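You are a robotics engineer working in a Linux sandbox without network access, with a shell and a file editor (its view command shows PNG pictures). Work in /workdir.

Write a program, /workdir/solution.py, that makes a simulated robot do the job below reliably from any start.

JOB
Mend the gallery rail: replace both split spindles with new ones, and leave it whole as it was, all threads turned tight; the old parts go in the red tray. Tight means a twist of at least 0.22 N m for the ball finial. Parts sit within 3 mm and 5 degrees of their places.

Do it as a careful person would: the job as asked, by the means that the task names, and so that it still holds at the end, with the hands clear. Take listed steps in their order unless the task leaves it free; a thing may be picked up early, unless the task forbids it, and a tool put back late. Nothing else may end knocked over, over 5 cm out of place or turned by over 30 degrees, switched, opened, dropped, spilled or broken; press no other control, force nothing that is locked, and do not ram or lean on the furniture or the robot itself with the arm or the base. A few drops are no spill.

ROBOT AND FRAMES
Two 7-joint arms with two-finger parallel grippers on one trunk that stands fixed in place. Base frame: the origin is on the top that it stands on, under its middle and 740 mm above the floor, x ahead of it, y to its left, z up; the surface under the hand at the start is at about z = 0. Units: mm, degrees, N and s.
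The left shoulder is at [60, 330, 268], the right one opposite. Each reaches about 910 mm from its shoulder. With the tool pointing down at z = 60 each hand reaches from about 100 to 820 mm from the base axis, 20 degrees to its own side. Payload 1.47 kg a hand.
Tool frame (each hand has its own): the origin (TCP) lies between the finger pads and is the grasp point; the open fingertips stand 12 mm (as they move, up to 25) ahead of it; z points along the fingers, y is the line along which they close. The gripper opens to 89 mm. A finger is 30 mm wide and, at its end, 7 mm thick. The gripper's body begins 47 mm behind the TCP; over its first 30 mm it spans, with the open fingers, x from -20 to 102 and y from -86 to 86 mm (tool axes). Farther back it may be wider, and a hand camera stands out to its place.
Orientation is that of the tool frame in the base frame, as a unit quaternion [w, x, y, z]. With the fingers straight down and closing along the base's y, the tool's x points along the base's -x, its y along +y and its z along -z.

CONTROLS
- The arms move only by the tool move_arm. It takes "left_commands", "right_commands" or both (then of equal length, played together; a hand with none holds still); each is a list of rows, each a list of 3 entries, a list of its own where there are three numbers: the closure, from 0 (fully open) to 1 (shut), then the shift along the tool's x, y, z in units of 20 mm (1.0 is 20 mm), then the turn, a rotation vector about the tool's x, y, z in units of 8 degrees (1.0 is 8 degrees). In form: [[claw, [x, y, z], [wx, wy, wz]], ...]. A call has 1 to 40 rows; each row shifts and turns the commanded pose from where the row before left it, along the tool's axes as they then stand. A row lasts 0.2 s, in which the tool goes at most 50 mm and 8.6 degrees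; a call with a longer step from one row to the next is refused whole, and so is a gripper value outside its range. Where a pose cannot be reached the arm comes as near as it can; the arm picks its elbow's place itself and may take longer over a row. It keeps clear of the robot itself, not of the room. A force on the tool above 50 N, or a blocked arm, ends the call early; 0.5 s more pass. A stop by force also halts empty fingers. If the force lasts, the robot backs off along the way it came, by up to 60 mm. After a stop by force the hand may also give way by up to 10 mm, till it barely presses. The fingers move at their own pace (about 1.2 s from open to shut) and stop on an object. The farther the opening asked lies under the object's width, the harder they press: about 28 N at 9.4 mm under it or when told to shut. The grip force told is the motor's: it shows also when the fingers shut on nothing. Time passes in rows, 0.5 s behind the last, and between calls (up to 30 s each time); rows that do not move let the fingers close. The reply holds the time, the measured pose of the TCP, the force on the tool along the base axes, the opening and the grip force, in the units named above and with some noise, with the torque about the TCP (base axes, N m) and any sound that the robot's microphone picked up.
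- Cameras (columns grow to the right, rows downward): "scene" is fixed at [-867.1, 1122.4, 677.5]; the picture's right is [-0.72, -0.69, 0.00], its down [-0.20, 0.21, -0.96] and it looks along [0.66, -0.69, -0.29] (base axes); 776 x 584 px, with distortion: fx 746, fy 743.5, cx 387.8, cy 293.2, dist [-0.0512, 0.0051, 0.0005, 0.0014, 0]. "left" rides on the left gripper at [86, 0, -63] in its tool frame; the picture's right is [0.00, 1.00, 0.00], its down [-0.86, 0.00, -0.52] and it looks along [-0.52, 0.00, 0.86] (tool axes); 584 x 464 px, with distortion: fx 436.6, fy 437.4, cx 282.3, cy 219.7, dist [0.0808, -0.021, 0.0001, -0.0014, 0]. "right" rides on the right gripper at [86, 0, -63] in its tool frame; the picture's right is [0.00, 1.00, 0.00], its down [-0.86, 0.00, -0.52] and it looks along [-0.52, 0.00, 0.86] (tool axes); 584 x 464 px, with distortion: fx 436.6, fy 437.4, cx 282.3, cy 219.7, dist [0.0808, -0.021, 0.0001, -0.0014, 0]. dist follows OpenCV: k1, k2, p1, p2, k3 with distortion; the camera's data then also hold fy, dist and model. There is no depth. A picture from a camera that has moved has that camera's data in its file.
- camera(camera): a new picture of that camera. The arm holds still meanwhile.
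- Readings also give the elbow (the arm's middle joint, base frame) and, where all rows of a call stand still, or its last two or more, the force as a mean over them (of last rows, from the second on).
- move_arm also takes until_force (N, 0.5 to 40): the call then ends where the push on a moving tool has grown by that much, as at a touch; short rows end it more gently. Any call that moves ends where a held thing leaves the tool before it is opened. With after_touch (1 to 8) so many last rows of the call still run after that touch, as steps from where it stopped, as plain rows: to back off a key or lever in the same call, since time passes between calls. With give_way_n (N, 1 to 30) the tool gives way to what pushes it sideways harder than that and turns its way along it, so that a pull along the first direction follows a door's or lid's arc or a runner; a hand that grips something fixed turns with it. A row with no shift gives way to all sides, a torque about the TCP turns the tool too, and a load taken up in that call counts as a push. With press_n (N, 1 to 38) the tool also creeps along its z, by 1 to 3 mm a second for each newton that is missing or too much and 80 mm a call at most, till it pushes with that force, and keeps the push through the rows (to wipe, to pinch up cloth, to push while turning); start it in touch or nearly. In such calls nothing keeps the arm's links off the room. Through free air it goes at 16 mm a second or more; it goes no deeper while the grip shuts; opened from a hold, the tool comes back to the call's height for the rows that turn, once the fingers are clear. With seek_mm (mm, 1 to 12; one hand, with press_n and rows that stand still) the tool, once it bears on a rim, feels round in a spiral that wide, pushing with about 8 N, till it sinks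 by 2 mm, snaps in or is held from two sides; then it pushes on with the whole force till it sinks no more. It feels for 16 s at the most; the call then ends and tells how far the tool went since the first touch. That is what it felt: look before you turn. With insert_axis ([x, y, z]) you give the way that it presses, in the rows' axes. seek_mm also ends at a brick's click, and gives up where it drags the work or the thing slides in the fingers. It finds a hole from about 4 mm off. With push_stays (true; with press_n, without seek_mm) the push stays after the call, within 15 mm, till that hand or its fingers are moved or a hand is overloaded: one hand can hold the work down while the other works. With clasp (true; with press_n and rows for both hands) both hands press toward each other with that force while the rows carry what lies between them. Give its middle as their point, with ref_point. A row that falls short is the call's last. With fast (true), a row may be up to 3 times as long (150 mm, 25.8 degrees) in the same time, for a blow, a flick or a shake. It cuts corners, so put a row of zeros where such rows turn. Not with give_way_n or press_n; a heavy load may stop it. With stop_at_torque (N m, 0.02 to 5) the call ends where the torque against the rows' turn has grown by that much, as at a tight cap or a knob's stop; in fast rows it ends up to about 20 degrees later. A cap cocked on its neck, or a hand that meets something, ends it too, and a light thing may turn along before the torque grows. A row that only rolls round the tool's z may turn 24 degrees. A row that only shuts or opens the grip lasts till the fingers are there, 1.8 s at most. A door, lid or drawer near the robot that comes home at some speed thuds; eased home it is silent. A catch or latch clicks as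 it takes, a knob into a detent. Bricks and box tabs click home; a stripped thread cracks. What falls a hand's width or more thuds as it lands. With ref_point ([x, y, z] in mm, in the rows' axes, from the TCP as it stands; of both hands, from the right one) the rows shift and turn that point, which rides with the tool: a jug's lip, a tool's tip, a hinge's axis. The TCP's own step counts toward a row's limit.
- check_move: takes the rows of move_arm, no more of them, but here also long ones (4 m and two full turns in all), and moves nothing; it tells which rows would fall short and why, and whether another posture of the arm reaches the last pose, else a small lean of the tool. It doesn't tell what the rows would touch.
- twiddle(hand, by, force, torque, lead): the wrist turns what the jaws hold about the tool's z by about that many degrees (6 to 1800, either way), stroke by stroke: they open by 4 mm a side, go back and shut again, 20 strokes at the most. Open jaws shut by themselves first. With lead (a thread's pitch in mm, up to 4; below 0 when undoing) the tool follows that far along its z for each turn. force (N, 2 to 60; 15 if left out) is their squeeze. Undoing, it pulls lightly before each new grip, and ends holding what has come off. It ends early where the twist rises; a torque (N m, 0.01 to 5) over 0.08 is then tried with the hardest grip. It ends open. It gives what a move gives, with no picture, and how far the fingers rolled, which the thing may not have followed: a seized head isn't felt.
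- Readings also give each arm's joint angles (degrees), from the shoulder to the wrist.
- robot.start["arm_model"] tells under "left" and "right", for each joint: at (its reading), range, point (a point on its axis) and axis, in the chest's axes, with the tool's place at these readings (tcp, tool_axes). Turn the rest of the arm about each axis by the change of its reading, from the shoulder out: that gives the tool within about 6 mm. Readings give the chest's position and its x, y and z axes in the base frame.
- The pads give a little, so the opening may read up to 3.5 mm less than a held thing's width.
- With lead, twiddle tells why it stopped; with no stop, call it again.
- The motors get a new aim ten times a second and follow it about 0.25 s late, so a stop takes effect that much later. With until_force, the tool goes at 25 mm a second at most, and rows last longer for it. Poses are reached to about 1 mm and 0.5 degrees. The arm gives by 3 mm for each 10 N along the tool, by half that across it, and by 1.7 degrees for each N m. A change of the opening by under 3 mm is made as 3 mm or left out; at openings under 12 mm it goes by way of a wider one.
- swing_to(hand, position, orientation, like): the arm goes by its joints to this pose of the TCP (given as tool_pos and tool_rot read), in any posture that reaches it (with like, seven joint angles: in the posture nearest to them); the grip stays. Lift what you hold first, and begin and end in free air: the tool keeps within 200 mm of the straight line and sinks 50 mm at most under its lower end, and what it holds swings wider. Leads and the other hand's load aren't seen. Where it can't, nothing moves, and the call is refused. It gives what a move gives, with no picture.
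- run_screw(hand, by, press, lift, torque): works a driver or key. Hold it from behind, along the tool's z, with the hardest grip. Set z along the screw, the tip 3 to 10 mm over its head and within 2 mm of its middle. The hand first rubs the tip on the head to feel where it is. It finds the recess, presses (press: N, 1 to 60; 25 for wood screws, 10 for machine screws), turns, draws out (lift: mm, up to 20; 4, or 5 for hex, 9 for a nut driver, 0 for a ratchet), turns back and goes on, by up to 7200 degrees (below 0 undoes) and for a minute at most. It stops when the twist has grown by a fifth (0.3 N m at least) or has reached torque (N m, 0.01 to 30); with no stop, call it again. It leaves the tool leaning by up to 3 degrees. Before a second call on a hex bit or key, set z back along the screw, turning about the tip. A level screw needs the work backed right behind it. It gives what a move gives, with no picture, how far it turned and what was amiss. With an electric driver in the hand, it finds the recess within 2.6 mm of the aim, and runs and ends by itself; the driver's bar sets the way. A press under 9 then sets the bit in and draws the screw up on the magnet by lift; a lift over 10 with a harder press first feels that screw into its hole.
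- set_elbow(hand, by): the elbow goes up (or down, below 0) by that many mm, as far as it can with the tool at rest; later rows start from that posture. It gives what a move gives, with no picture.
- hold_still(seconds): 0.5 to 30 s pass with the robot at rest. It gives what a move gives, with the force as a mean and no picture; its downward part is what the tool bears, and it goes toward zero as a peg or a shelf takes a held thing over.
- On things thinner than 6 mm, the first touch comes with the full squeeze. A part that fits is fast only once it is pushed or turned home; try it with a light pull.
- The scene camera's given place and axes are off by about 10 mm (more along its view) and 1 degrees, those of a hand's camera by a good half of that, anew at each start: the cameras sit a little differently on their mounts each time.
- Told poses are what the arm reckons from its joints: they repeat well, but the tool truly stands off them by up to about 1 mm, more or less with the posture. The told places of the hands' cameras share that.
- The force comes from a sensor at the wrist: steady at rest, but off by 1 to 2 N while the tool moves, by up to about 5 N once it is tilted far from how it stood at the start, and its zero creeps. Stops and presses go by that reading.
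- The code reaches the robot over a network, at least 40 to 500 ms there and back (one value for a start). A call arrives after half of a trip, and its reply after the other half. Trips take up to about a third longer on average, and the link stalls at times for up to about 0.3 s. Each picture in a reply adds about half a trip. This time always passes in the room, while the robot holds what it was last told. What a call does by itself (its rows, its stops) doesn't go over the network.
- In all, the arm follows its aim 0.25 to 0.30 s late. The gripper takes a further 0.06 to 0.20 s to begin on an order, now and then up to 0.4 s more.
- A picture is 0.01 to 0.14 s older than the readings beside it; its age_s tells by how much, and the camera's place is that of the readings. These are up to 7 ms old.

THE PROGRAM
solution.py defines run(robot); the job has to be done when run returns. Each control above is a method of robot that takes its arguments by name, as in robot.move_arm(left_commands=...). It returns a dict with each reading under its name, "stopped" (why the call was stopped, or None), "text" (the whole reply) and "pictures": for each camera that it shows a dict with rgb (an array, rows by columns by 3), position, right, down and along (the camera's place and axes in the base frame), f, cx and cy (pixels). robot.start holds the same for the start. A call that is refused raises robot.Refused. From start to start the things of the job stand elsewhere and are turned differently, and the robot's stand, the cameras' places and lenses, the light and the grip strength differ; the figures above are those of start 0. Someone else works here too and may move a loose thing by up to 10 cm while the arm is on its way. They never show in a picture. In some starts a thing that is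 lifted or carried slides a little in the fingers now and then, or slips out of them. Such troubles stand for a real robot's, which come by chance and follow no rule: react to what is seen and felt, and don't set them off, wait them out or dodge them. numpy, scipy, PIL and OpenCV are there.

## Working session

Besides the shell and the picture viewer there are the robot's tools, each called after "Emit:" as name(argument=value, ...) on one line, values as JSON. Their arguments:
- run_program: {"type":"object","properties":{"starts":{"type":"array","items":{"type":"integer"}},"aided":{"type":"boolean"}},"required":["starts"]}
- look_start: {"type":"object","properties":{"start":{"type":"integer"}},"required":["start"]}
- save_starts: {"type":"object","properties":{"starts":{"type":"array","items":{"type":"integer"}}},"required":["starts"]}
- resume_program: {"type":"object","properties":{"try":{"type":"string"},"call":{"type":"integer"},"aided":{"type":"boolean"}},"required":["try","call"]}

Start 0 reads:
t: 0.0
left_tool_pos: [387.0, 61.2, 331.4]
left_tool_rot: [0.001, 0.0, 1.0, 0.0]
left_force: [0.0, 0.0, 0.0]
left_ft_torque: [0.0, 0.0, 0.0]
left_opening: 88.8
left_grasp_force: 0.1
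left_joint angles: [33.7, -11.0, 5.2, 111.6, 1.0, 79.3, -141.4]
left_elbow: [54.2, 328.9, 566.1]
right_tool_pos: [373.7, -272.0, 359.0]
right_tool_rot: [0.0, -0.001, 1.0, -0.002]
right_force: [0.0, 0.0, 0.0]
right_ft_torque: [0.0, 0.0, 0.0]
right_opening: 88.8
right_grasp_force: 0.1
right_joint angles: [73.4, -45.3, -39.2, 121.7, -27.0, 95.9, -139.4]
right_elbow: [39.8, -511.7, 502.9]
chest position: [0.1, 0.1, 268.0]
chest axes: [[1.0, -0.0004, 0.0], [0.0004, 1.0, 0.0], [0.0, 0.0, 1.0]]
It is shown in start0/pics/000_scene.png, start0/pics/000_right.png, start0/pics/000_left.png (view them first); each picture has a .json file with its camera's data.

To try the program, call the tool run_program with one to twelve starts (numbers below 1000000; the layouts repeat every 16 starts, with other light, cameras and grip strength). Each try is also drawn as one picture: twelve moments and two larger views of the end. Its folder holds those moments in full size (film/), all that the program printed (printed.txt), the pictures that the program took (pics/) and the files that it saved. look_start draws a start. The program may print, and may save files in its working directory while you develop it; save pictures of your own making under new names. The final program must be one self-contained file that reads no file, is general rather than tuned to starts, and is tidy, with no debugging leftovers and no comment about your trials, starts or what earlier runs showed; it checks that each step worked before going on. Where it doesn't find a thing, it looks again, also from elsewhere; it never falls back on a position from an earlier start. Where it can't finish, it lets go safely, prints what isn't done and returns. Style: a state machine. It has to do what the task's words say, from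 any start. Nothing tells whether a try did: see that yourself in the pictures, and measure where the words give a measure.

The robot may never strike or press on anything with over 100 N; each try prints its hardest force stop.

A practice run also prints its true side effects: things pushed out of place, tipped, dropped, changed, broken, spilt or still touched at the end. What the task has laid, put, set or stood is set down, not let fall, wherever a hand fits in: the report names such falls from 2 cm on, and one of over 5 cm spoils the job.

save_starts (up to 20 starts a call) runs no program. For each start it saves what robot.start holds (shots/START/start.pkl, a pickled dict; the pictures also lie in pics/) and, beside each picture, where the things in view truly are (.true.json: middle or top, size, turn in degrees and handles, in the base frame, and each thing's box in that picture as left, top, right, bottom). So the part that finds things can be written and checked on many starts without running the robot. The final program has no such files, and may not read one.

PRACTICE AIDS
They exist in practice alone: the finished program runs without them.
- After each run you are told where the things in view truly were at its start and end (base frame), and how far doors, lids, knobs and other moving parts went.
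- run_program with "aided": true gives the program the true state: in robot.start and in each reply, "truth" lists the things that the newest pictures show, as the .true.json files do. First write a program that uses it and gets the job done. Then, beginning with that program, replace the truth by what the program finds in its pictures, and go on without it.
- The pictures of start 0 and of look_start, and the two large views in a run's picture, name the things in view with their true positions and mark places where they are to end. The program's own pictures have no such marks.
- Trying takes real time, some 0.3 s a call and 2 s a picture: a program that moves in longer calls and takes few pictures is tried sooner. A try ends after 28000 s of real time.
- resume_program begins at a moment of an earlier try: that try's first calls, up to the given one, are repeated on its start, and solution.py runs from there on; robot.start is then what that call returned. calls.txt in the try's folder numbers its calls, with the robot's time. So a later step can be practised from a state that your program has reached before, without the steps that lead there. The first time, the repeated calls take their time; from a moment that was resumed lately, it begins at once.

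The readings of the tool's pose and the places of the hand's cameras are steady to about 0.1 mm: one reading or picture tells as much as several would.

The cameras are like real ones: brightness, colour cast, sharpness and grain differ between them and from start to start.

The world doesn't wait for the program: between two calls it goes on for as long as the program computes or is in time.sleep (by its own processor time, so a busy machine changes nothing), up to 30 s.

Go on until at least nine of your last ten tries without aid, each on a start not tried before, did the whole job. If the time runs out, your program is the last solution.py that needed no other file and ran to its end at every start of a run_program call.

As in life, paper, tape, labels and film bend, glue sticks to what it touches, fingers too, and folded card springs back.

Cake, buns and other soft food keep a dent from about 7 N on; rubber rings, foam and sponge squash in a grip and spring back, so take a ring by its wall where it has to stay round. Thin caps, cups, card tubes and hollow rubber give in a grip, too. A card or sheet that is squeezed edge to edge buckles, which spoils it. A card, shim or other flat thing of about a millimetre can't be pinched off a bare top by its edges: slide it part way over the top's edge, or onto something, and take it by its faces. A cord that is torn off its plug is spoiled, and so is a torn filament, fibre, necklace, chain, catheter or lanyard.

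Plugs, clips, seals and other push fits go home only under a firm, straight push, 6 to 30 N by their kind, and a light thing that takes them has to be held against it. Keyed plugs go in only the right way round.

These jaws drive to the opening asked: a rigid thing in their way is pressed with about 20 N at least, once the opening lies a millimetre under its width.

```bash
cd /workdir; ls -laR . | head -50; cat start0/pics/*.json; nproc; python3 -c "import cv2, scipy, numpy; print(cv2.__version__, scipy.__version__, numpy.__version__)"; python3 --version
```

```text
.:
total 16
drwxr-xr-x  4 agent agent 4096 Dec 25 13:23 .
drwxr-xr-x 22 root  root  4096 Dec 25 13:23 ..
drwxr-xr-x  2 agent agent 4096 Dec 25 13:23 pics
drwxr-xr-x  3 agent agent 4096 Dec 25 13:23 start0

./pics:
total 8
drwxr-xr-x 2 agent agent 4096 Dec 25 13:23 .
drwxr-xr-x 4 agent agent 4096 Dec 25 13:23 ..

./start0:
total 12
drwxr-xr-x 3 agent agent 4096 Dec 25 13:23 .
drwxr-xr-x 4 agent agent 4096 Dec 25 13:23 ..
drwxr-xr-x 2 agent agent 4096 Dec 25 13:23 pics

./start0/pics:
total 1288
drwxr-xr-x 2 agent agent   4096 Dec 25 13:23 .
drwxr-xr-x 3 agent agent   4096 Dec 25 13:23 ..
-rw-r--r-- 1 agent agent    269 Jan  1  1970 000_left.json
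-rw-r--r-- 1 agent agent 367159 Jan  1  1970 000_left.png
-rw-r--r-- 1 agent agent    271 Jan  1  1970 000_right.json
-rw-r--r-- 1 agent agent 285030 Jan  1  1970 000_right.png
-rw-r--r-- 1 agent agent    276 Jan  1  1970 000_scene.json
-rw-r--r-- 1 agent agent 640589 Jan  1  1970 000_scene.png
{"position": [300.8, 61.7, 394.9], "right": [-0.0001, 1.0, 0.0002], "down": [0.8548, 0.0001, 0.5188], "along": [0.5188, 0.0003, -0.8548], "f": 436.6, "cx": 282.3, "cy": 219.7, "fy": 437.4, "dist": [0.0808, -0.021, 0.0001, -0.0014, 0], "model": "radial", "age_s": 0.036}{"position": [287.0, -272.1, 421.6], "right": [-0.0019, 1.0, -0.0039], "down": [0.8554, 0.0035, 0.518], "along": [0.518, -0.0023, -0.8554], "f": 436.6, "cx": 282.3, "cy": 219.7, "fy": 437.4, "dist": [0.0808, -0.021, 0.0001, -0.0014, 0], "model": "radial", "age_s": 0.029}{"position": [-867.1, 1122.4, 677.5], "right": [-0.7236, -0.6902, 0.0], "down": [-0.2023, 0.2121, -0.9561], "along": [0.6599, -0.6918, -0.2932], "f": 746.0, "cx": 387.8, "cy": 293.2, "fy": 743.5, "dist": [-0.0512, 0.0051, 0.0005, 0.0014, 0], "model": "radial", "age_s": 0.084}2
4.12.0 1.16.1 2.3.5
Python 3.13.15
```

View /workdir/start0/pics/000_scene.png

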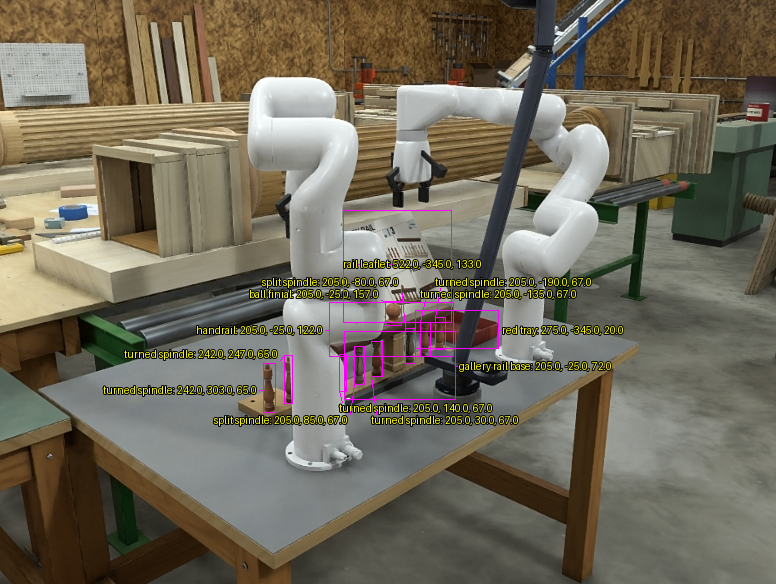

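View /workdir/start0/pics/000_right.png

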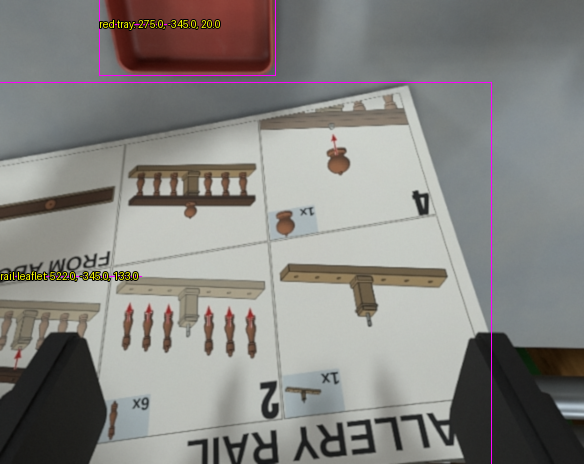

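View /workdir/start0/pics/000_left.png

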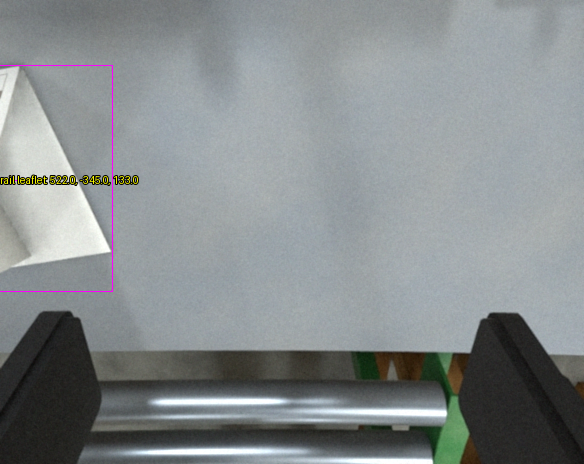

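Emit:
save_starts(starts=[0,1,2,3,4,5,6,7,8,9,10,11,12,13,14,15])

```text
shots/0: start.pkl, pics/000_scene.true.json, pics/000_right.true.json, pics/000_left.true.json
shots/1: start.pkl, pics/000_scene.true.json, pics/000_right.true.json, pics/000_left.true.json
shots/2: start.pkl, pics/000_scene.true.json, pics/000_right.true.json, pics/000_left.true.json
shots/3: start.pkl, pics/000_scene.true.json, pics/000_right.true.json, pics/000_left.true.json
shots/4: start.pkl, pics/000_scene.true.json, pics/000_right.true.json, pics/000_left.true.json
shots/5: start.pkl, pics/000_scene.true.json, pics/000_right.true.json, pics/000_left.true.json
shots/6: start.pkl, pics/000_scene.true.json, pics/000_right.true.json, pics/000_left.true.json
shots/7: start.pkl, pics/000_scene.true.json, pics/000_right.true.json, pics/000_left.true.json
shots/8: start.pkl, pics/000_scene.true.json, pics/000_right.true.json, pics/000_left.true.json
shots/9: start.pkl, pics/000_scene.true.json, pics/000_right.true.json, pics/000_left.true.json
shots/10: start.pkl, pics/000_scene.true.json, pics/000_right.true.json, pics/000_left.true.json
shots/11: start.pkl, pics/000_scene.true.json, pics/000_right.true.json, pics/000_left.true.json
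shots/12: start.pkl, pics/000_scene.true.json, pics/000_right.true.json, pics/000_left.true.json
shots/13: start.pkl, pics/000_scene.true.json, pics/000_right.true.json, pics/000_left.true.json
shots/14: start.pkl, pics/000_scene.true.json, pics/000_right.true.json, pics/000_left.true.json
shots/15: start.pkl, pics/000_scene.true.json, pics/000_right.true.json, pics/000_left.true.json
```

```bash
cd /workdir; ls shots/0 shots/0/pics; cat shots/0/pics/000_scene.true.json; echo; python3 -c "
import pickle
d=pickle.load(open('shots/0/start.pkl','rb'))
for k,v in d.items():
    if k=='pictures':
        for c,p in v.items(): print(c,{a:(b.shape if a=='rgb' else b) for a,b in p.items()})
    else: print(k,':',v)
"
```

```text
shots/0:
pics
start.pkl

shots/0/pics:
000_left.json
000_left.png
000_left.true.json
000_right.json
000_right.png
000_right.true.json
000_scene.json
000_scene.png
000_scene.true.json
{"time_s": 0.0, "things": [{"name": "turned spindle", "centre": [205.0, 140.0, 67.0], "size": [24.0, 24.0, 113.0], "yaw": -90.0, "tilt": 0, "foot_top_z": [10.0, 123.0], "box": [339, 354, 346, 391]}, {"name": "turned spindle", "centre": [242.0, 303.0, 65.0], "size": [24.0, 24.0, 113.0], "yaw": -90.0, "tilt": 0, "foot_top_z": [8.0, 121.0], "box": [263, 363, 275, 412]}, {"name": "turned spindle", "centre": [205.0, 30.0, 67.0], "size": [24.0, 24.0, 113.0], "yaw": -90.0, "tilt": 0, "foot_top_z": [10.0, 123.0], "box": [371, 341, 382, 376]}, {"name": "turned spindle", "centre": [242.0, 247.0, 65.0], "size": [24.0, 24.0, 113.0], "yaw": -90.0, "tilt": 0, "foot_top_z": [8.0, 121.0], "box": [284, 355, 292, 403]}, {"name": "turned spindle", "centre": [205.0, -135.0, 67.0], "size": [24.0, 24.0, 113.0], "yaw": -90.0, "tilt": 0, "foot_top_z": [10.0, 123.0], "box": [420, 322, 430, 356]},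 {"name": "turned spindle", "centre": [205.0, -190.0, 67.0], "size": [24.0, 24.0, 113.0], "yaw": -90.0, "tilt": 0, "foot_top_z": [10.0, 123.0], "box": [435, 317, 445, 349]}, {"name": "handrail", "centre": [205.0, -25.0, 122.0], "size": [380.0, 39.0, 20.0], "yaw": -90.0, "tilt": 0, "foot_top_z": [112.0, 132.0], "box": [329, 302, 453, 356]}, {"name": "ball finial", "centre": [205.0, -25.0, 157.0], "size": [34.0, 32.0, 50.0], "yaw": -90.0, "tilt": 0, "foot_top_z": [132.0, 182.0], "box": [385, 301, 401, 325]}, {"name": "split spindle", "centre": [205.0, 85.0, 67.0], "size": [24.0, 24.0, 113.0], "yaw": -90.0, "tilt": 0, "foot_top_z": [10.0, 123.0], "box": [354, 346, 364, 384]}, {"name": "split spindle", "centre": [205.0, -80.0, 67.0], "size": [24.0, 24.0, 113.0], "yaw": -90.0, "tilt": 0, "foot_top_z": [10.0, 123.0], "box": [405, 328, 415, 363]}, {"name": "rail leaflet", "centre": [522.0, -345.0, 133.0], "size": [420.0, 193.0, 265.0], "yaw": -79.0, "tilt": 0, "foot_top_z": [0.0, 265.0], "box": [343, 210, 451, 322]}, {"name": "gallery rail base", "centre": [205.0, -25.0, 72.0], "size": [390.0, 56.0, 143.0], "yaw": -90.0, "tilt": 0, "foot_top_z": [0.0, 143.0], "box": [344, 331, 455, 399]}, {"name": "red tray", "centre": [275.0, -345.0, 20.0], "size": [130.0, 190.0, 40.0], "yaw": -90.0, "tilt": 0, "foot_top_z": [0.0, 40.0], "box": [415, 310, 498, 348]}]}
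stopped : None
text : t: 0.0
left_tool_pos: [387.0, 61.2, 331.4]
left_tool_rot: [0.001, 0.0, 1.0, 0.0]
left_force: [0.0, 0.0, 0.0]
left_ft_torque: [0.0, 0.0, 0.0]
left_opening: 88.8
left_grasp_force: 0.1
left_joint angles: [33.7, -11.0, 5.2, 111.6, 1.0, 79.3, -141.4]
left_elbow: [54.2, 328.9, 566.1]
right_tool_pos: [373.7, -272.0, 359.0]
right_tool_rot: [0.0, -0.001, 1.0, -0.002]
right_force: [0.0, 0.0, 0.0]
right_ft_torque: [0.0, 0.0, 0.0]
right_opening: 88.8
right_grasp_force: 0.1
right_joint angles: [73.4, -45.3, -39.2, 121.7, -27.0, 95.9, -139.4]
right_elbow: [39.8, -511.7, 502.9]
chest position: [0.1, 0.1, 268.0]
chest axes: [[1.0, -0.0004, 0.0], [0.0004, 1.0, 0.0], [0.0, 0.0, 1.0]]
t : 0.0
left_tool_pos : [387.0, 61.2, 331.4]
left_tool_rot : [0.001, 0.0, 1.0, 0.0]
left_force : [0.0, 0.0, 0.0]
left_ft_torque : [0.0, 0.0, 0.0]
left_opening : 88.8
left_grasp_force : 0.1
left_joint angles : [33.7, -11.0, 5.2, 111.6, 1.0, 79.3, -141.4]
left_elbow : [54.2, 328.9, 566.1]
right_tool_pos : [373.7, -272.0, 359.0]
right_tool_rot : [0.0, -0.001, 1.0, -0.002]
right_force : [0.0, 0.0, 0.0]
right_ft_torque : [0.0, 0.0, 0.0]
right_opening : 88.8
right_grasp_force : 0.1
right_joint angles : [73.4, -45.3, -39.2, 121.7, -27.0, 95.9, -139.4]
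right_elbow : [39.8, -511.7, 502.9]
chest position : [0.1, 0.1, 268.0]
chest axes : [[1.0, -0.0004, 0.0], [0.0004, 1.0, 0.0], [0.0, 0.0, 1.0]]
scene {'position': array([-867.1, 1122.4,  677.5]), 'right': array([-0.7236, -0.6902,  0.    ]), 'down': array([-0.2023,  0.2121, -0.9561]), 'along': array([ 0.6599, -0.6918, -0.2932]), 'f': 746.0, 'cx': 387.8, 'cy': 293.2, 'fy': 743.5, 'dist': array([-0.0512,  0.0051,  0.0005,  0.0014,  0.    ]), 'model': 'radial', 'age_s': 0.084, 'rgb': (584, 776, 3)}
right {'position': array([ 287. , -272.1,  421.6]), 'right': array([-0.0019,  1.    , -0.0039]), 'down': array([0.8554, 0.0035, 0.518 ]), 'along': array([ 0.518 , -0.0023, -0.8554]), 'f': 436.6, 'cx': 282.3, 'cy': 219.7, 'fy': 437.4, 'dist': array([ 0.0808, -0.021 ,  0.0001, -0.0014,  0.    ]), 'model': 'radial', 'age_s': 0.029, 'rgb': (464, 584, 3)}
left {'position': array([300.8,  61.7, 394.9]), 'right': array([-1.e-04,  1.e+00,  2.e-04]), 'down': array([8.548e-01, 1.000e-04, 5.188e-01]), 'along': array([ 5.188e-01,  3.000e-04, -8.548e-01]), 'f': 436.6, 'cx': 282.3, 'cy': 219.7, 'fy': 437.4, 'dist': array([ 0.0808, -0.021 ,  0.0001, -0.0014,  0.    ]), 'model': 'radial', 'age_s': 0.036, 'rgb': (464, 584, 3)}
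arm_model : {'left': {'at': [33.7, -11.0, 5.15, 111.64, 0.96, 79.27, -141.43], 'range': [[-175.0, 175.0], [-116.0, 118.0], [-175.0, 175.0], [-3.0, 181.0], [-175.0, 175.0], [-95.0, 178.0], [-175.0, 175.0]], 'point': [[60.0, 330.0, 0.0], [60.0, 330.0, 0.0], [13.5, 361.0, 287.7], [53.6, 328.6, 297.6], [327.1, 108.7, 310.3], [327.1, 108.7, 310.3], [386.6, 61.4, 213.3]], 'axis': [[0.0, 0.0, -1.0], [0.5548, 0.832, 0.0], [0.1587, -0.1058, -0.9816], [0.6259, 0.7797, 0.0171], [-0.7683, 0.6127, 0.1854], [0.6236, 0.7818, 0.0006], [-0.0009, 0.0, 1.0]], 'slides': [False, False, False, False, False, False, False], 'tcp': [386.8, 61.4, 63.5], 'tool_axes': [[-1.0, 0.0001, -0.0009], [0.0001, 1.0, 0.0], [0.0009, 0.0, -1.0]]}, 'right': {'at': [73.43, -45.32, -39.17, 121.7, -27.01, 95.89, -139.37], 'range': [[-175.0, 175.0], [-116.0, 118.0], [-175.0, 175.0], [-3.0, 181.0], [-175.0, 175.0], [-95.0, 178.0], [-175.0, 175.0]], 'point': [[60.0, -330.0, 0.0], [60.0, -330.0, 0.0], [0.6, -529.7, 206.1], [40.5, -511.7, 235.0], [316.4, -320.3, 337.9], [316.4, -320.3, 337.9], [373.9, -271.1, 240.7]], 'axis': [[0.0, 0.0, 1.0], [-0.9585, 0.2851, 0.0], [-0.2028, -0.6815, 0.7031], [-0.6164, 0.6468, 0.4491], [0.7539, 0.6494, 0.0996], [-0.6524, 0.7579, -0.0031], [-0.0003, -0.0044, -1.0]], 'slides': [False, False, False, False, False, False, False], 'tcp': [373.9, -271.8, 90.9], 'tool_axes': [[-1.0, -0.0016, 0.0003], [-0.0016, 1.0, -0.0044], [-0.0003, -0.0044, -1.0]]}}
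```

```bash
cd /workdir; python3 -c "
import json,pickle
for s in range(16):
    d=pickle.load(open(f'shots/{s}/start.pkl','rb'))
    print('=====',s,'L',d['left_tool_pos'],d['left_tool_rot'],'R',d['right_tool_pos'],d['right_tool_rot'],'chest',d['chest position'],d['chest axes'][0], 'scene',d['pictures']['scene']['position'])
    print('   ',d['left_joint angles'],d['right_joint angles'])
    seen={}
    for c in ['scene','left','right']:
        for t in json.load(open(f'shots/{s}/pics/000_{c}.true.json'))['things']:
            seen[(t['name'],tuple(t['centre']))]=t
    for k in sorted(seen):
        t=seen[k]; print('   ',t['name'],t['centre'],t['size'],t['yaw'],t['foot_top_z'])
"
```

```text
===== 0 L [387.0, 61.2, 331.4] [0.001, 0.0, 1.0, 0.0] R [373.7, -272.0, 359.0] [0.0, -0.001, 1.0, -0.002] chest [0.1, 0.1, 268.0] [1.0, -0.0004, 0.0] scene [-867.1 1122.4  677.5]
    [33.7, -11.0, 5.2, 111.6, 1.0, 79.3, -141.4] [73.4, -45.3, -39.2, 121.7, -27.0, 95.9, -139.4]
    ball finial [205.0, -25.0, 157.0] [34.0, 32.0, 50.0] -90.0 [132.0, 182.0]
    gallery rail base [205.0, -25.0, 72.0] [390.0, 56.0, 143.0] -90.0 [0.0, 143.0]
    handrail [205.0, -25.0, 122.0] [380.0, 39.0, 20.0] -90.0 [112.0, 132.0]
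    rail leaflet [522.0, -345.0, 133.0] [420.0, 193.0, 265.0] -79.0 [0.0, 265.0]
    red tray [275.0, -345.0, 20.0] [130.0, 190.0, 40.0] -90.0 [0.0, 40.0]
    split spindle [205.0, -80.0, 67.0] [24.0, 24.0, 113.0] -90.0 [10.0, 123.0]
    split spindle [205.0, 85.0, 67.0] [24.0, 24.0, 113.0] -90.0 [10.0, 123.0]
    turned spindle [205.0, -190.0, 67.0] [24.0, 24.0, 113.0] -90.0 [10.0, 123.0]
    turned spindle [205.0, -135.0, 67.0] [24.0, 24.0, 113.0] -90.0 [10.0, 123.0]
    turned spindle [205.0, 30.0, 67.0] [24.0, 24.0, 113.0] -90.0 [10.0, 123.0]
    turned spindle [205.0, 140.0, 67.0] [24.0, 24.0, 113.0] -90.0 [10.0, 123.0]
    turned spindle [242.0, 247.0, 65.0] [24.0, 24.0, 113.0] -90.0 [8.0, 121.0]
    turned spindle [242.0, 303.0, 65.0] [24.0, 24.0, 113.0] -90.0 [8.0, 121.0]
===== 1 L [493.5, 81.8, 370.7] [0.0, 0.0, 1.0, 0.0] R [367.5, -281.5, 334.0] [0.0, 0.001, 1.0, 0.0] chest [-0.1, -0.2, 267.7] [1.0, -0.0004, 0.0] scene [-91.9  -5.  773.3]
    [10.0, 5.3, 21.2, 87.5, -2.0, 87.5, -148.8] [71.1, -48.4, -39.5, 127.2, -28.5, 93.3, -139.3]Traceback (most recent call last):
  File "<string>", line 10, in <module>
    seen[(t['name'],tuple(t['centre']))]=t
                          ~^^^^^^^^^^
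KeyError: 'centre'
```

```bash
cd /workdir; mkdir -p view; python3 -c "
import cv2,numpy as np
ims=[cv2.imread(f'shots/{s}/pics/000_scene.png') for s in range(16)]
print([i.shape for i in ims])
for k in range(4):
    a=ims[4*k:4*k+4]
    cv2.imwrite(f'view/scenes{k}.png',np.vstack([np.hstack(a[:2]),np.hstack(a[2:])]))
"
```

```text
[(584, 776, 3), (584, 776, 3), (584, 776, 3), (584, 776, 3), (584, 776, 3), (584, 776, 3), (584, 776, 3), (584, 776, 3), (584, 776, 3), (584, 776, 3), (584, 776, 3), (584, 776, 3), (584, 776, 3), (584, 776, 3), (584, 776, 3), (584, 776, 3)]
```

```bash
cd /workdir; python3 -c "
import json,pickle
for s in range(16):
    d=pickle.load(open(f'shots/{s}/start.pkl','rb'))
    print('=====',s,'L',d['left_tool_pos'],'R',d['right_tool_pos'],'chest',d['chest position'], 'scene',d['pictures']['scene']['position'], 'sh',d['arm_model']['left']['point'][0],d['arm_model']['right']['point'][0])
    seen={}
    for c in ['scene','left','right']:
        for t in json.load(open(f'shots/{s}/pics/000_{c}.true.json'))['things']:
            if 'centre' not in t: 
                t['centre']=t.get('top',[0,0,0]); t['name']+='*'
                if s==1: print(t)
            seen[(t['name'],tuple(t['centre']))]=t
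    for k in sorted(seen):
        t=seen[k]
        if 'spindle' in t['name']: continue
        print('   ',t['name'],t['centre'],t.get('size'),t.get('yaw'))
    print('    split',[k[1] for k in sorted(seen) if 'split' in k[0]])
    print('    turned',[k[1] for k in sorted(seen) if 'turned' in k[0]])
"
```

```text
===== 0 L [387.0, 61.2, 331.4] R [373.7, -272.0, 359.0] chest [0.1, 0.1, 268.0] scene [-867.1 1122.4  677.5] sh [60.0, 330.0, 0.0] [60.0, -330.0, 0.0]
    ball finial [205.0, -25.0, 157.0] [34.0, 32.0, 50.0] -90.0
    gallery rail base [205.0, -25.0, 72.0] [390.0, 56.0, 143.0] -90.0
    handrail [205.0, -25.0, 122.0] [380.0, 39.0, 20.0] -90.0
    rail leaflet [522.0, -345.0, 133.0] [420.0, 193.0, 265.0] -79.0
    red tray [275.0, -345.0, 20.0] [130.0, 190.0, 40.0] -90.0
    split [(205.0, -80.0, 67.0), (205.0, 85.0, 67.0)]
    turned [(205.0, -190.0, 67.0), (205.0, -135.0, 67.0), (205.0, 30.0, 67.0), (205.0, 140.0, 67.0), (242.0, 247.0, 65.0), (242.0, 303.0, 65.0)]
===== 1 L [493.5, 81.8, 370.7] R [367.5, -281.5, 334.0] chest [-0.1, -0.2, 267.7] scene [-91.9  -5.  773.3] sh [60.0, 330.0, 0.0] [60.0, -330.0, 0.0]
{'name': 'scrap tray*', 'top': [275.0, -345.0, 4.0], 'size': [124.0, 184.0], 'yaw': -90.0, 'centre': [275.0, -345.0, 4.0]}
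{'name': 'scrap tray*', 'top': [275.0, -345.0, 4.0], 'size': [124.0, 184.0], 'yaw': -90.0, 'centre': [275.0, -345.0, 4.0]}
{'name': 'scrap tray*', 'top': [275.0, -345.0, 4.0], 'size': [124.0, 184.0], 'yaw': -90.0, 'centre': [275.0, -345.0, 4.0]}
    ball finial [205.0, -25.0, 157.0] [34.0, 32.0, 50.0] -90.0
    gallery rail base [205.0, -25.0, 72.0] [390.0, 56.0, 143.0] -90.0
    handrail [205.0, -25.0, 122.0] [380.0, 39.0, 20.0] -90.0
    rail leaflet [529.0, -299.0, 133.0] [420.0, 193.0, 265.0] -94.0
    red tray [275.0, -345.0, 20.0] [130.0, 190.0, 40.0] -90.0
    scrap tray* [275.0, -345.0, 4.0] [124.0, 184.0] -90.0
    split [(205.0, -80.0, 67.0), (205.0, 85.0, 67.0)]
    turned [(205.0, -190.0, 67.0), (205.0, -135.0, 67.0), (205.0, 30.0, 67.0), (205.0, 140.0, 67.0), (242.0, 247.0, 65.0), (242.0, 303.0, 65.0)]
===== 2 L [301.8, 250.0, 391.2] R [319.6, -24.8, 368.9] chest [0.0, 0.1, 268.0] scene [-1304.2 -1485.7   772.8] sh [60.0, 330.0, 0.0] [60.0, -330.0, 0.0]
    ball finial [205.0, 75.0, 157.0] [34.0, 32.0, 50.0] -90.0
    gallery rail base [205.0, 75.0, 72.0] [390.0, 56.0, 143.0] -90.0
    handrail [205.0, 75.0, 122.0] [380.0, 39.0, 20.0] -90.0
    red tray [275.0, -245.0, 20.0] [130.0, 190.0, 40.0] -90.0
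    scrap tray* [275.0, -245.0, 4.0] [124.0, 184.0] -90.0
    split [(205.0, 20.0, 67.0), (205.0, 185.0, 67.0)]
    turned [(205.0, -90.0, 67.0), (205.0, -35.0, 67.0), (205.0, 130.0, 67.0), (205.0, 240.0, 67.0), (242.0, 347.0, 65.0), (242.0, 403.0, 65.0)]
===== 3 L [327.6, 214.8, 365.8] R [462.2, -25.3, 311.3] chest [-0.1, 0.1, 267.9] scene [-126.1  473.6  908.6] sh [60.0, 330.0, 0.0] [60.0, -330.0, 0.0]
    ball finial [205.0, 75.0, 157.0] [34.0, 32.0, 50.0] -90.0
    gallery rail base [205.0, 75.0, 72.0] [390.0, 56.0, 143.0] -90.0
    handrail [205.0, 75.0, 122.0] [380.0, 39.0, 20.0] -90.0
    rail leaflet [557.0, -134.0, 133.0] [420.0, 193.0, 265.0] -89.0
    red tray [275.0, -245.0, 20.0] [130.0, 190.0, 40.0] -90.0
    scrap tray* [275.0, -245.0, 4.0] [124.0, 184.0] -90.0
    split [(205.0, 20.0, 67.0), (205.0, 185.0, 67.0)]
    turned [(205.0, -90.0, 67.0), (205.0, -35.0, 67.0), (205.0, 130.0, 67.0), (205.0, 240.0, 67.0), (242.0, 347.0, 65.0), (242.0, 403.0, 65.0)]
===== 4 L [354.8, 297.3, 343.7] R [388.0, -50.5, 347.0] chest [0.0, 0.1, 268.0] scene [-91.8   2.8 773.2] sh [60.0, 330.0, 0.0] [60.0, -330.0, 0.0]
    ball finial [205.0, 75.0, 157.0] [34.0, 32.0, 50.0] -90.0
    gallery rail base [205.0, 75.0, 72.0] [390.0, 56.0, 143.0] -90.0
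    handrail [205.0, 75.0, 122.0] [380.0, 39.0, 20.0] -90.0
    rail leaflet [551.0, -217.0, 133.0] [420.0, 193.0, 265.0] -107.0
    red tray [275.0, -245.0, 20.0] [130.0, 190.0, 40.0] -90.0
    scrap tray* [275.0, -245.0, 4.0] [124.0, 184.0] -90.0
    split [(205.0, 20.0, 67.0), (205.0, 185.0, 67.0)]
    turned [(205.0, -90.0, 67.0), (205.0, -35.0, 67.0), (205.0, 130.0, 67.0), (205.0, 240.0, 67.0), (242.0, 347.0, 65.0), (242.0, 403.0, 65.0)]
===== 5 L [390.7, 248.4, 331.2] R [317.8, -45.6, 367.8] chest [0.2, -0.1, 268.1] scene [-92.    3.5 773.2] sh [60.0, 330.0, 0.0] [60.0, -330.0, 0.0]
    ball finial [205.0, 75.0, 157.0] [34.0, 32.0, 50.0] -90.0
    gallery rail base [205.0, 75.0, 72.0] [390.0, 56.0, 143.0] -90.0
    handrail [205.0, 75.0, 122.0] [380.0, 39.0, 20.0] -90.0
    rail leaflet [556.0, -185.0, 133.0] [420.0, 193.0, 265.0] -92.0
    red tray [275.0, -245.0, 20.0] [130.0, 190.0, 40.0] -90.0
    scrap tray* [275.0, -245.0, 4.0] [124.0, 184.0] -90.0
    split [(205.0, 20.0, 67.0), (205.0, 185.0, 67.0)]
    turned [(205.0, -90.0, 67.0), (205.0, -35.0, 67.0), (205.0, 130.0, 67.0), (205.0, 240.0, 67.0), (242.0, 347.0, 65.0), (242.0, 403.0, 65.0)]
===== 6 L [374.9, 271.0, 360.9] R [382.9, -81.2, 356.2] chest [0.1, -0.1, 268.1] scene [-100.    12.8  768.1] sh [60.0, 330.0, 0.0] [60.0, -330.0, 0.0]
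    ball finial [205.0, 75.0, 157.0] [34.0, 32.0, 50.0] -90.0
    gallery rail base [205.0, 75.0, 72.0] [390.0, 56.0, 143.0] -90.0
    handrail [205.0, 75.0, 122.0] [380.0, 39.0, 20.0] -90.0
    rail leaflet [598.0, -138.0, 133.0] [420.0, 193.0, 265.0] -81.0
    red tray [275.0, -245.0, 20.0] [130.0, 190.0, 40.0] -90.0
    scrap tray* [275.0, -245.0, 4.0] [124.0, 184.0] -90.0
    split [(205.0, 20.0, 67.0), (205.0, 185.0, 67.0)]
    turned [(205.0, -90.0, 67.0), (205.0, -35.0, 67.0), (205.0, 130.0, 67.0), (205.0, 240.0, 67.0), (242.0, 347.0, 65.0), (242.0, 403.0, 65.0)]
===== 7 L [459.8, 357.6, 292.2] R [387.8, -55.3, 345.8] chest [0.2, -0.3, 268.0] scene [-610.6 -944.4  431.5] sh [60.0, 330.0, 0.0] [60.0, -330.0, 0.0]
    ball finial [205.0, 75.0, 157.0] [34.0, 32.0, 50.0] -90.0
    gallery rail base [205.0, 75.0, 72.0] [390.0, 56.0, 143.0] -90.0
    handrail [205.0, 75.0, 122.0] [380.0, 39.0, 20.0] -90.0
    rail leaflet [507.0, -283.0, 133.0] [420.0, 193.0, 265.0] -96.0
    red tray [275.0, -245.0, 20.0] [130.0, 190.0, 40.0] -90.0
    scrap tray* [275.0, -245.0, 4.0] [124.0, 184.0] -90.0
    split [(205.0, 20.0, 67.0), (205.0, 185.0, 67.0)]
    turned [(205.0, -90.0, 67.0), (205.0, -35.0, 67.0), (205.0, 130.0, 67.0), (205.0, 240.0, 67.0), (242.0, 347.0, 65.0), (242.0, 403.0, 65.0)]
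===== 8 L [347.6, 179.7, 338.8] R [376.4, -106.8, 308.6] chest [-0.1, 0.2, 268.1] scene [-61.2 499.6 901.6] sh [60.0, 330.0, 0.0] [60.0, -330.0, 0.0]
    ball finial [205.0, 25.0, 157.0] [34.0, 32.0, 50.0] -90.0
    gallery rail base [205.0, 25.0, 72.0] [390.0, 56.0, 143.0] -90.0
    handrail [205.0, 25.0, 122.0] [380.0, 39.0, 20.0] -90.0
    rail leaflet [528.0, -320.0, 133.0] [420.0, 193.0, 265.0] -97.0
    red tray [275.0, -295.0, 20.0] [130.0, 190.0, 40.0] -90.0
    scrap tray* [275.0, -295.0, 4.0] [124.0, 184.0] -90.0
    split [(205.0, -30.0, 67.0), (205.0, 135.0, 67.0)]
    turned [(205.0, -140.0, 67.0), (205.0, -85.0, 67.0), (205.0, 80.0, 67.0), (205.0, 190.0, 67.0), (242.0, 297.0, 65.0), (242.0, 353.0, 65.0)]
===== 9 L [314.6, 232.9, 388.1] R [501.2, -61.9, 342.7] chest [0.0, 0.1, 267.9] scene [-99.4   9.9 768.1] sh [60.0, 330.0, 0.0] [60.0, -330.0, 0.0]
    ball finial [205.0, 75.0, 157.0] [34.0, 32.0, 50.0] -90.0
    gallery rail base [205.0, 75.0, 72.0] [390.0, 56.0, 143.0] -90.0
    handrail [205.0, 75.0, 122.0] [380.0, 39.0, 20.0] -90.0
    rail leaflet [562.0, -180.0, 133.0] [420.0, 193.0, 265.0] -108.0
    red tray [275.0, -245.0, 20.0] [130.0, 190.0, 40.0] -90.0
    scrap tray* [275.0, -245.0, 4.0] [124.0, 184.0] -90.0
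    split [(205.0, 20.0, 67.0), (205.0, 185.0, 67.0)]
    turned [(205.0, -90.0, 67.0), (205.0, -35.0, 67.0), (205.0, 130.0, 67.0), (205.0, 240.0, 67.0), (242.0, 347.0, 65.0), (242.0, 403.0, 65.0)]
===== 10 L [385.4, 256.0, 371.1] R [384.5, -74.3, 297.0] chest [-0.0, 0.1, 268.0] scene [-94.6  10.9 771.8] sh [60.0, 330.0, 0.0] [60.0, -330.0, 0.0]
    ball finial [205.0, 75.0, 157.0] [34.0, 32.0, 50.0] -90.0
    gallery rail base [205.0, 75.0, 72.0] [390.0, 56.0, 143.0] -90.0
    handrail [205.0, 75.0, 122.0] [380.0, 39.0, 20.0] -90.0
    rail leaflet [561.0, -86.0, 133.0] [420.0, 193.0, 265.0] -93.0
    red tray [275.0, -245.0, 20.0] [130.0, 190.0, 40.0] -90.0
    scrap tray* [275.0, -245.0, 4.0] [124.0, 184.0] -90.0
    split [(205.0, 20.0, 67.0), (205.0, 185.0, 67.0)]
    turned [(205.0, -90.0, 67.0), (205.0, -35.0, 67.0), (205.0, 130.0, 67.0), (205.0, 240.0, 67.0), (242.0, 347.0, 65.0), (242.0, 403.0, 65.0)]
===== 11 L [387.8, 252.6, 355.1] R [316.3, -51.7, 370.5] chest [0.2, 0.1, 267.9] scene [-93.1  13.1 773.2] sh [60.0, 330.0, 0.0] [60.0, -330.0, 0.0]
    ball finial [205.0, 75.0, 157.0] [34.0, 32.0, 50.0] -90.0
    gallery rail base [205.0, 75.0, 72.0] [390.0, 56.0, 143.0] -90.0
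    handrail [205.0, 75.0, 122.0] [380.0, 39.0, 20.0] -90.0
    red tray [275.0, -245.0, 20.0] [130.0, 190.0, 40.0] -90.0
    scrap tray* [275.0, -245.0, 4.0] [124.0, 184.0] -90.0
    split [(205.0, 20.0, 67.0), (205.0, 185.0, 67.0)]
    turned [(205.0, -90.0, 67.0), (205.0, -35.0, 67.0), (205.0, 130.0, 67.0), (205.0, 240.0, 67.0), (242.0, 347.0, 65.0), (242.0, 403.0, 65.0)]
===== 12 L [340.0, 313.4, 358.5] R [459.8, -50.7, 363.1] chest [-0.1, -0.0, 268.0] scene [-56.2 519.9 864.3] sh [60.0, 330.0, 0.0] [60.0, -330.0, 0.0]
    ball finial [205.0, 75.0, 157.0] [34.0, 32.0, 50.0] -90.0
    gallery rail base [205.0, 75.0, 72.0] [390.0, 56.0, 143.0] -90.0
    handrail [205.0, 75.0, 122.0] [380.0, 39.0, 20.0] -90.0
    rail leaflet [606.0, -100.0, 133.0] [420.0, 193.0, 265.0] -94.0
    red tray [275.0, -245.0, 20.0] [130.0, 190.0, 40.0] -90.0
    scrap tray* [275.0, -245.0, 4.0] [124.0, 184.0] -90.0
    split [(205.0, 20.0, 67.0), (205.0, 185.0, 67.0)]
    turned [(205.0, -90.0, 67.0), (205.0, -35.0, 67.0), (205.0, 130.0, 67.0), (205.0, 240.0, 67.0), (242.0, 347.0, 65.0), (242.0, 403.0, 65.0)]
===== 13 L [383.8, 259.7, 362.5] R [389.2, -38.6, 308.5] chest [0.1, 0.1, 267.8] scene [-94.9  12.5 771.7] sh [60.0, 330.0, 0.0] [60.0, -330.0, 0.0]
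    ball finial [205.0, 75.0, 157.0] [34.0, 32.0, 50.0] -90.0
    gallery rail base [205.0, 75.0, 72.0] [390.0, 56.0, 143.0] -90.0
    handrail [205.0, 75.0, 122.0] [380.0, 39.0, 20.0] -90.0
    rail leaflet [578.0, -108.0, 133.0] [420.0, 193.0, 265.0] -93.0
    red tray [275.0, -245.0, 20.0] [130.0, 190.0, 40.0] -90.0
    scrap tray* [275.0, -245.0, 4.0] [124.0, 184.0] -90.0
    split [(205.0, 20.0, 67.0), (205.0, 185.0, 67.0)]
    turned [(205.0, -90.0, 67.0), (205.0, -35.0, 67.0), (205.0, 130.0, 67.0), (205.0, 240.0, 67.0), (242.0, 347.0, 65.0), (242.0, 403.0, 65.0)]
===== 14 L [346.5, 305.9, 366.6] R [388.2, -49.8, 329.2] chest [0.0, 0.0, 267.9] scene [-87.1  16.2 778.9] sh [60.0, 330.0, 0.0] [60.0, -330.0, 0.0]
    ball finial [205.0, 75.0, 157.0] [34.0, 32.0, 50.0] -90.0
    gallery rail base [205.0, 75.0, 72.0] [390.0, 56.0, 143.0] -90.0
    handrail [205.0, 75.0, 122.0] [380.0, 39.0, 20.0] -90.0
    rail leaflet [524.0, -206.0, 133.0] [420.0, 193.0, 265.0] -89.0
    red tray [275.0, -245.0, 20.0] [130.0, 190.0, 40.0] -90.0
    scrap tray* [275.0, -245.0, 4.0] [124.0, 184.0] -90.0
    split [(205.0, 20.0, 67.0), (205.0, 185.0, 67.0)]
    turned [(205.0, -90.0, 67.0), (205.0, -35.0, 67.0), (205.0, 130.0, 67.0), (205.0, 240.0, 67.0), (242.0, 347.0, 65.0), (242.0, 403.0, 65.0)]
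===== 15 L [510.9, 350.6, 282.0] R [500.4, -29.8, 350.0] chest [0.1, 0.0, 268.0] scene [-92.    1.6 773.1] sh [60.0, 330.0, 0.0] [60.0, -330.0, 0.0]
    ball finial [205.0, 75.0, 157.0] [34.0, 32.0, 50.0] -90.0
    handrail [205.0, 75.0, 122.0] [380.0, 39.0, 20.0] -90.0
    rail leaflet [548.0, -166.0, 133.0] [420.0, 193.0, 265.0] -75.0
    scrap tray* [275.0, -245.0, 4.0] [124.0, 184.0] -90.0
    split [(205.0, 20.0, 67.0), (205.0, 185.0, 67.0)]
    turned [(205.0, -90.0, 67.0), (205.0, -35.0, 67.0), (205.0, 130.0, 67.0), (205.0, 240.0, 67.0), (242.0, 347.0, 65.0), (242.0, 403.0, 65.0)]
```

View /workdir/view/scenes0.png

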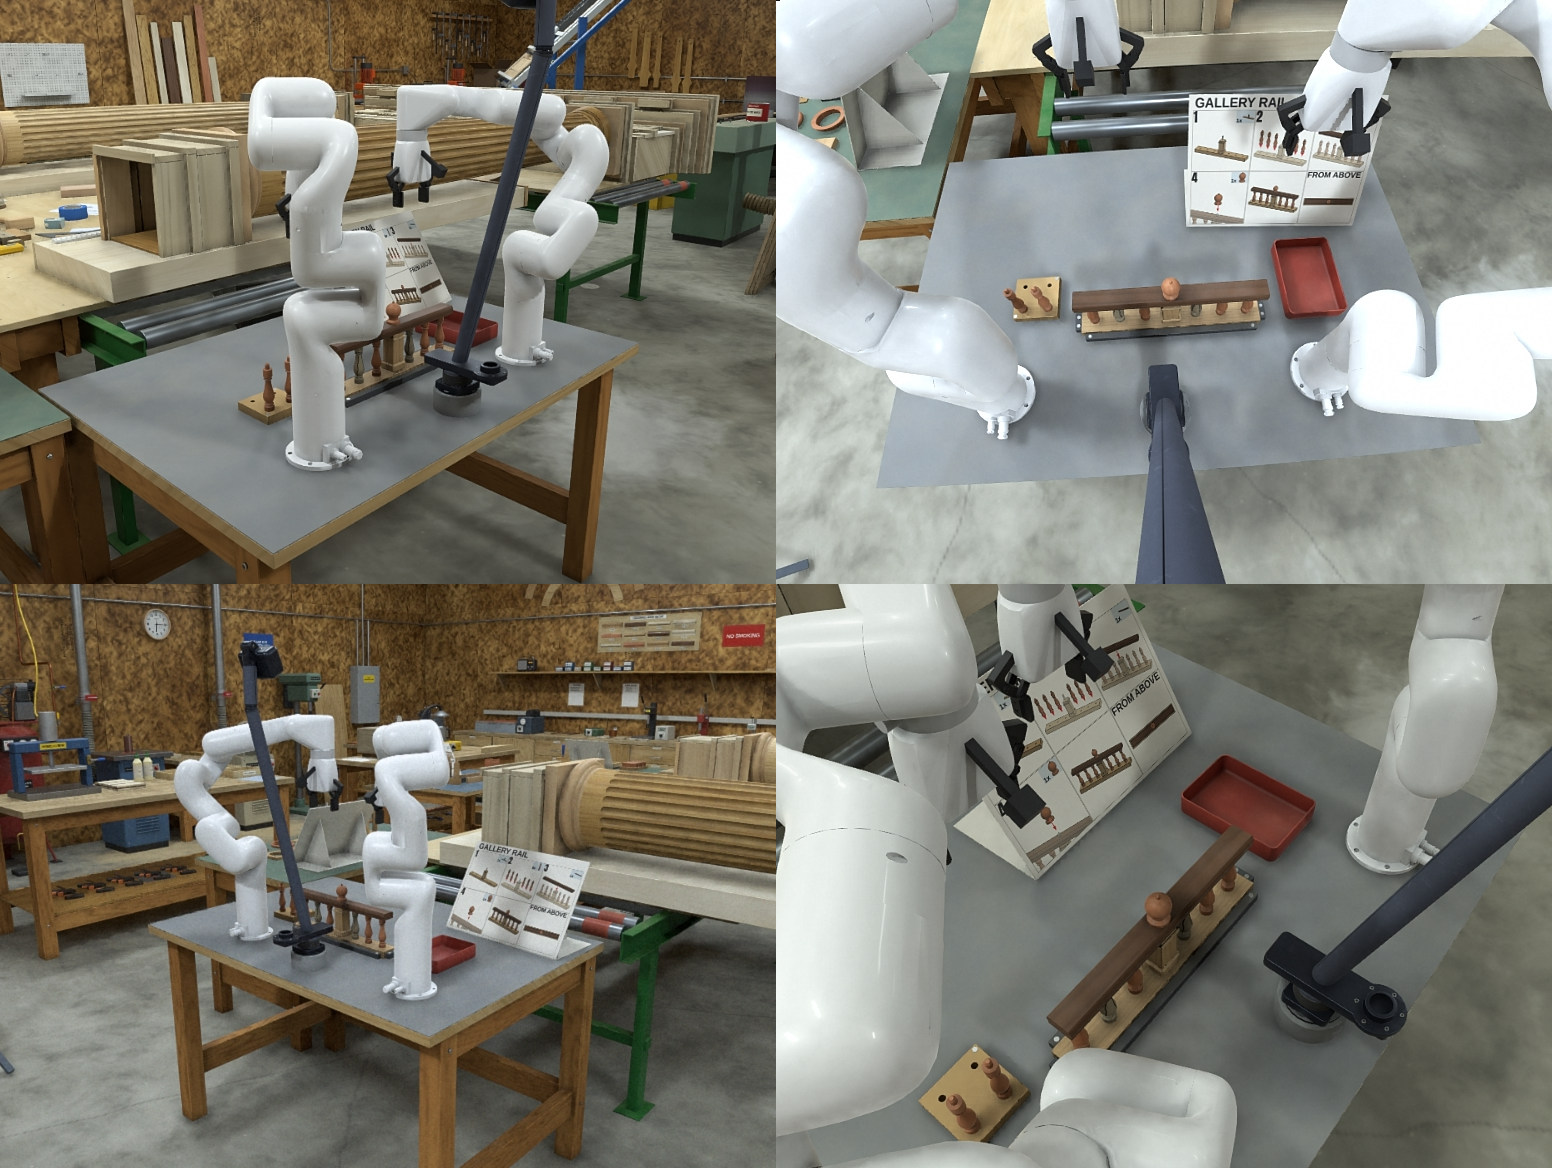

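View /workdir/view/scenes1.png

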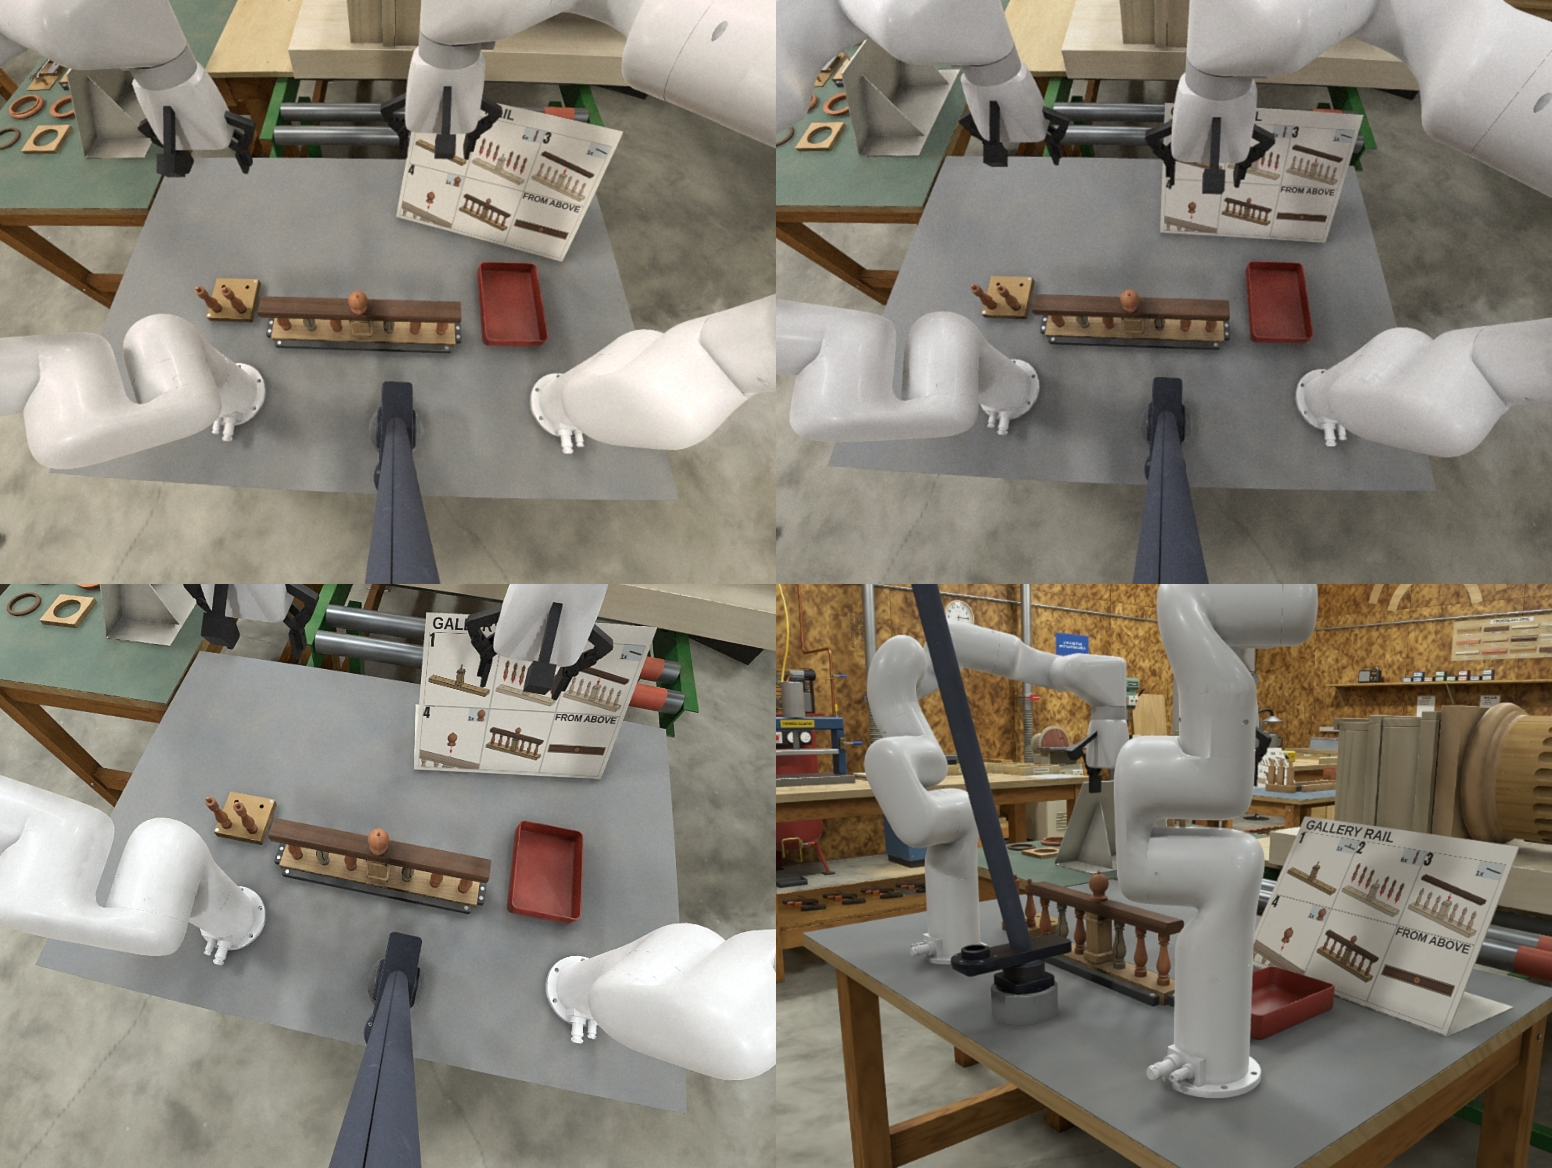

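```bash
cd /workdir; python3 -c "
import cv2,numpy as np
ims=[cv2.rotate(cv2.imread(f'shots/{s}/pics/000_right.png'),cv2.ROTATE_180) for s in [0,2,3,5,11,14]]
cv2.imwrite('view/rights.png',np.vstack([np.hstack(ims[:3]),np.hstack(ims[3:])]))
"
```

```text
(no output)
```

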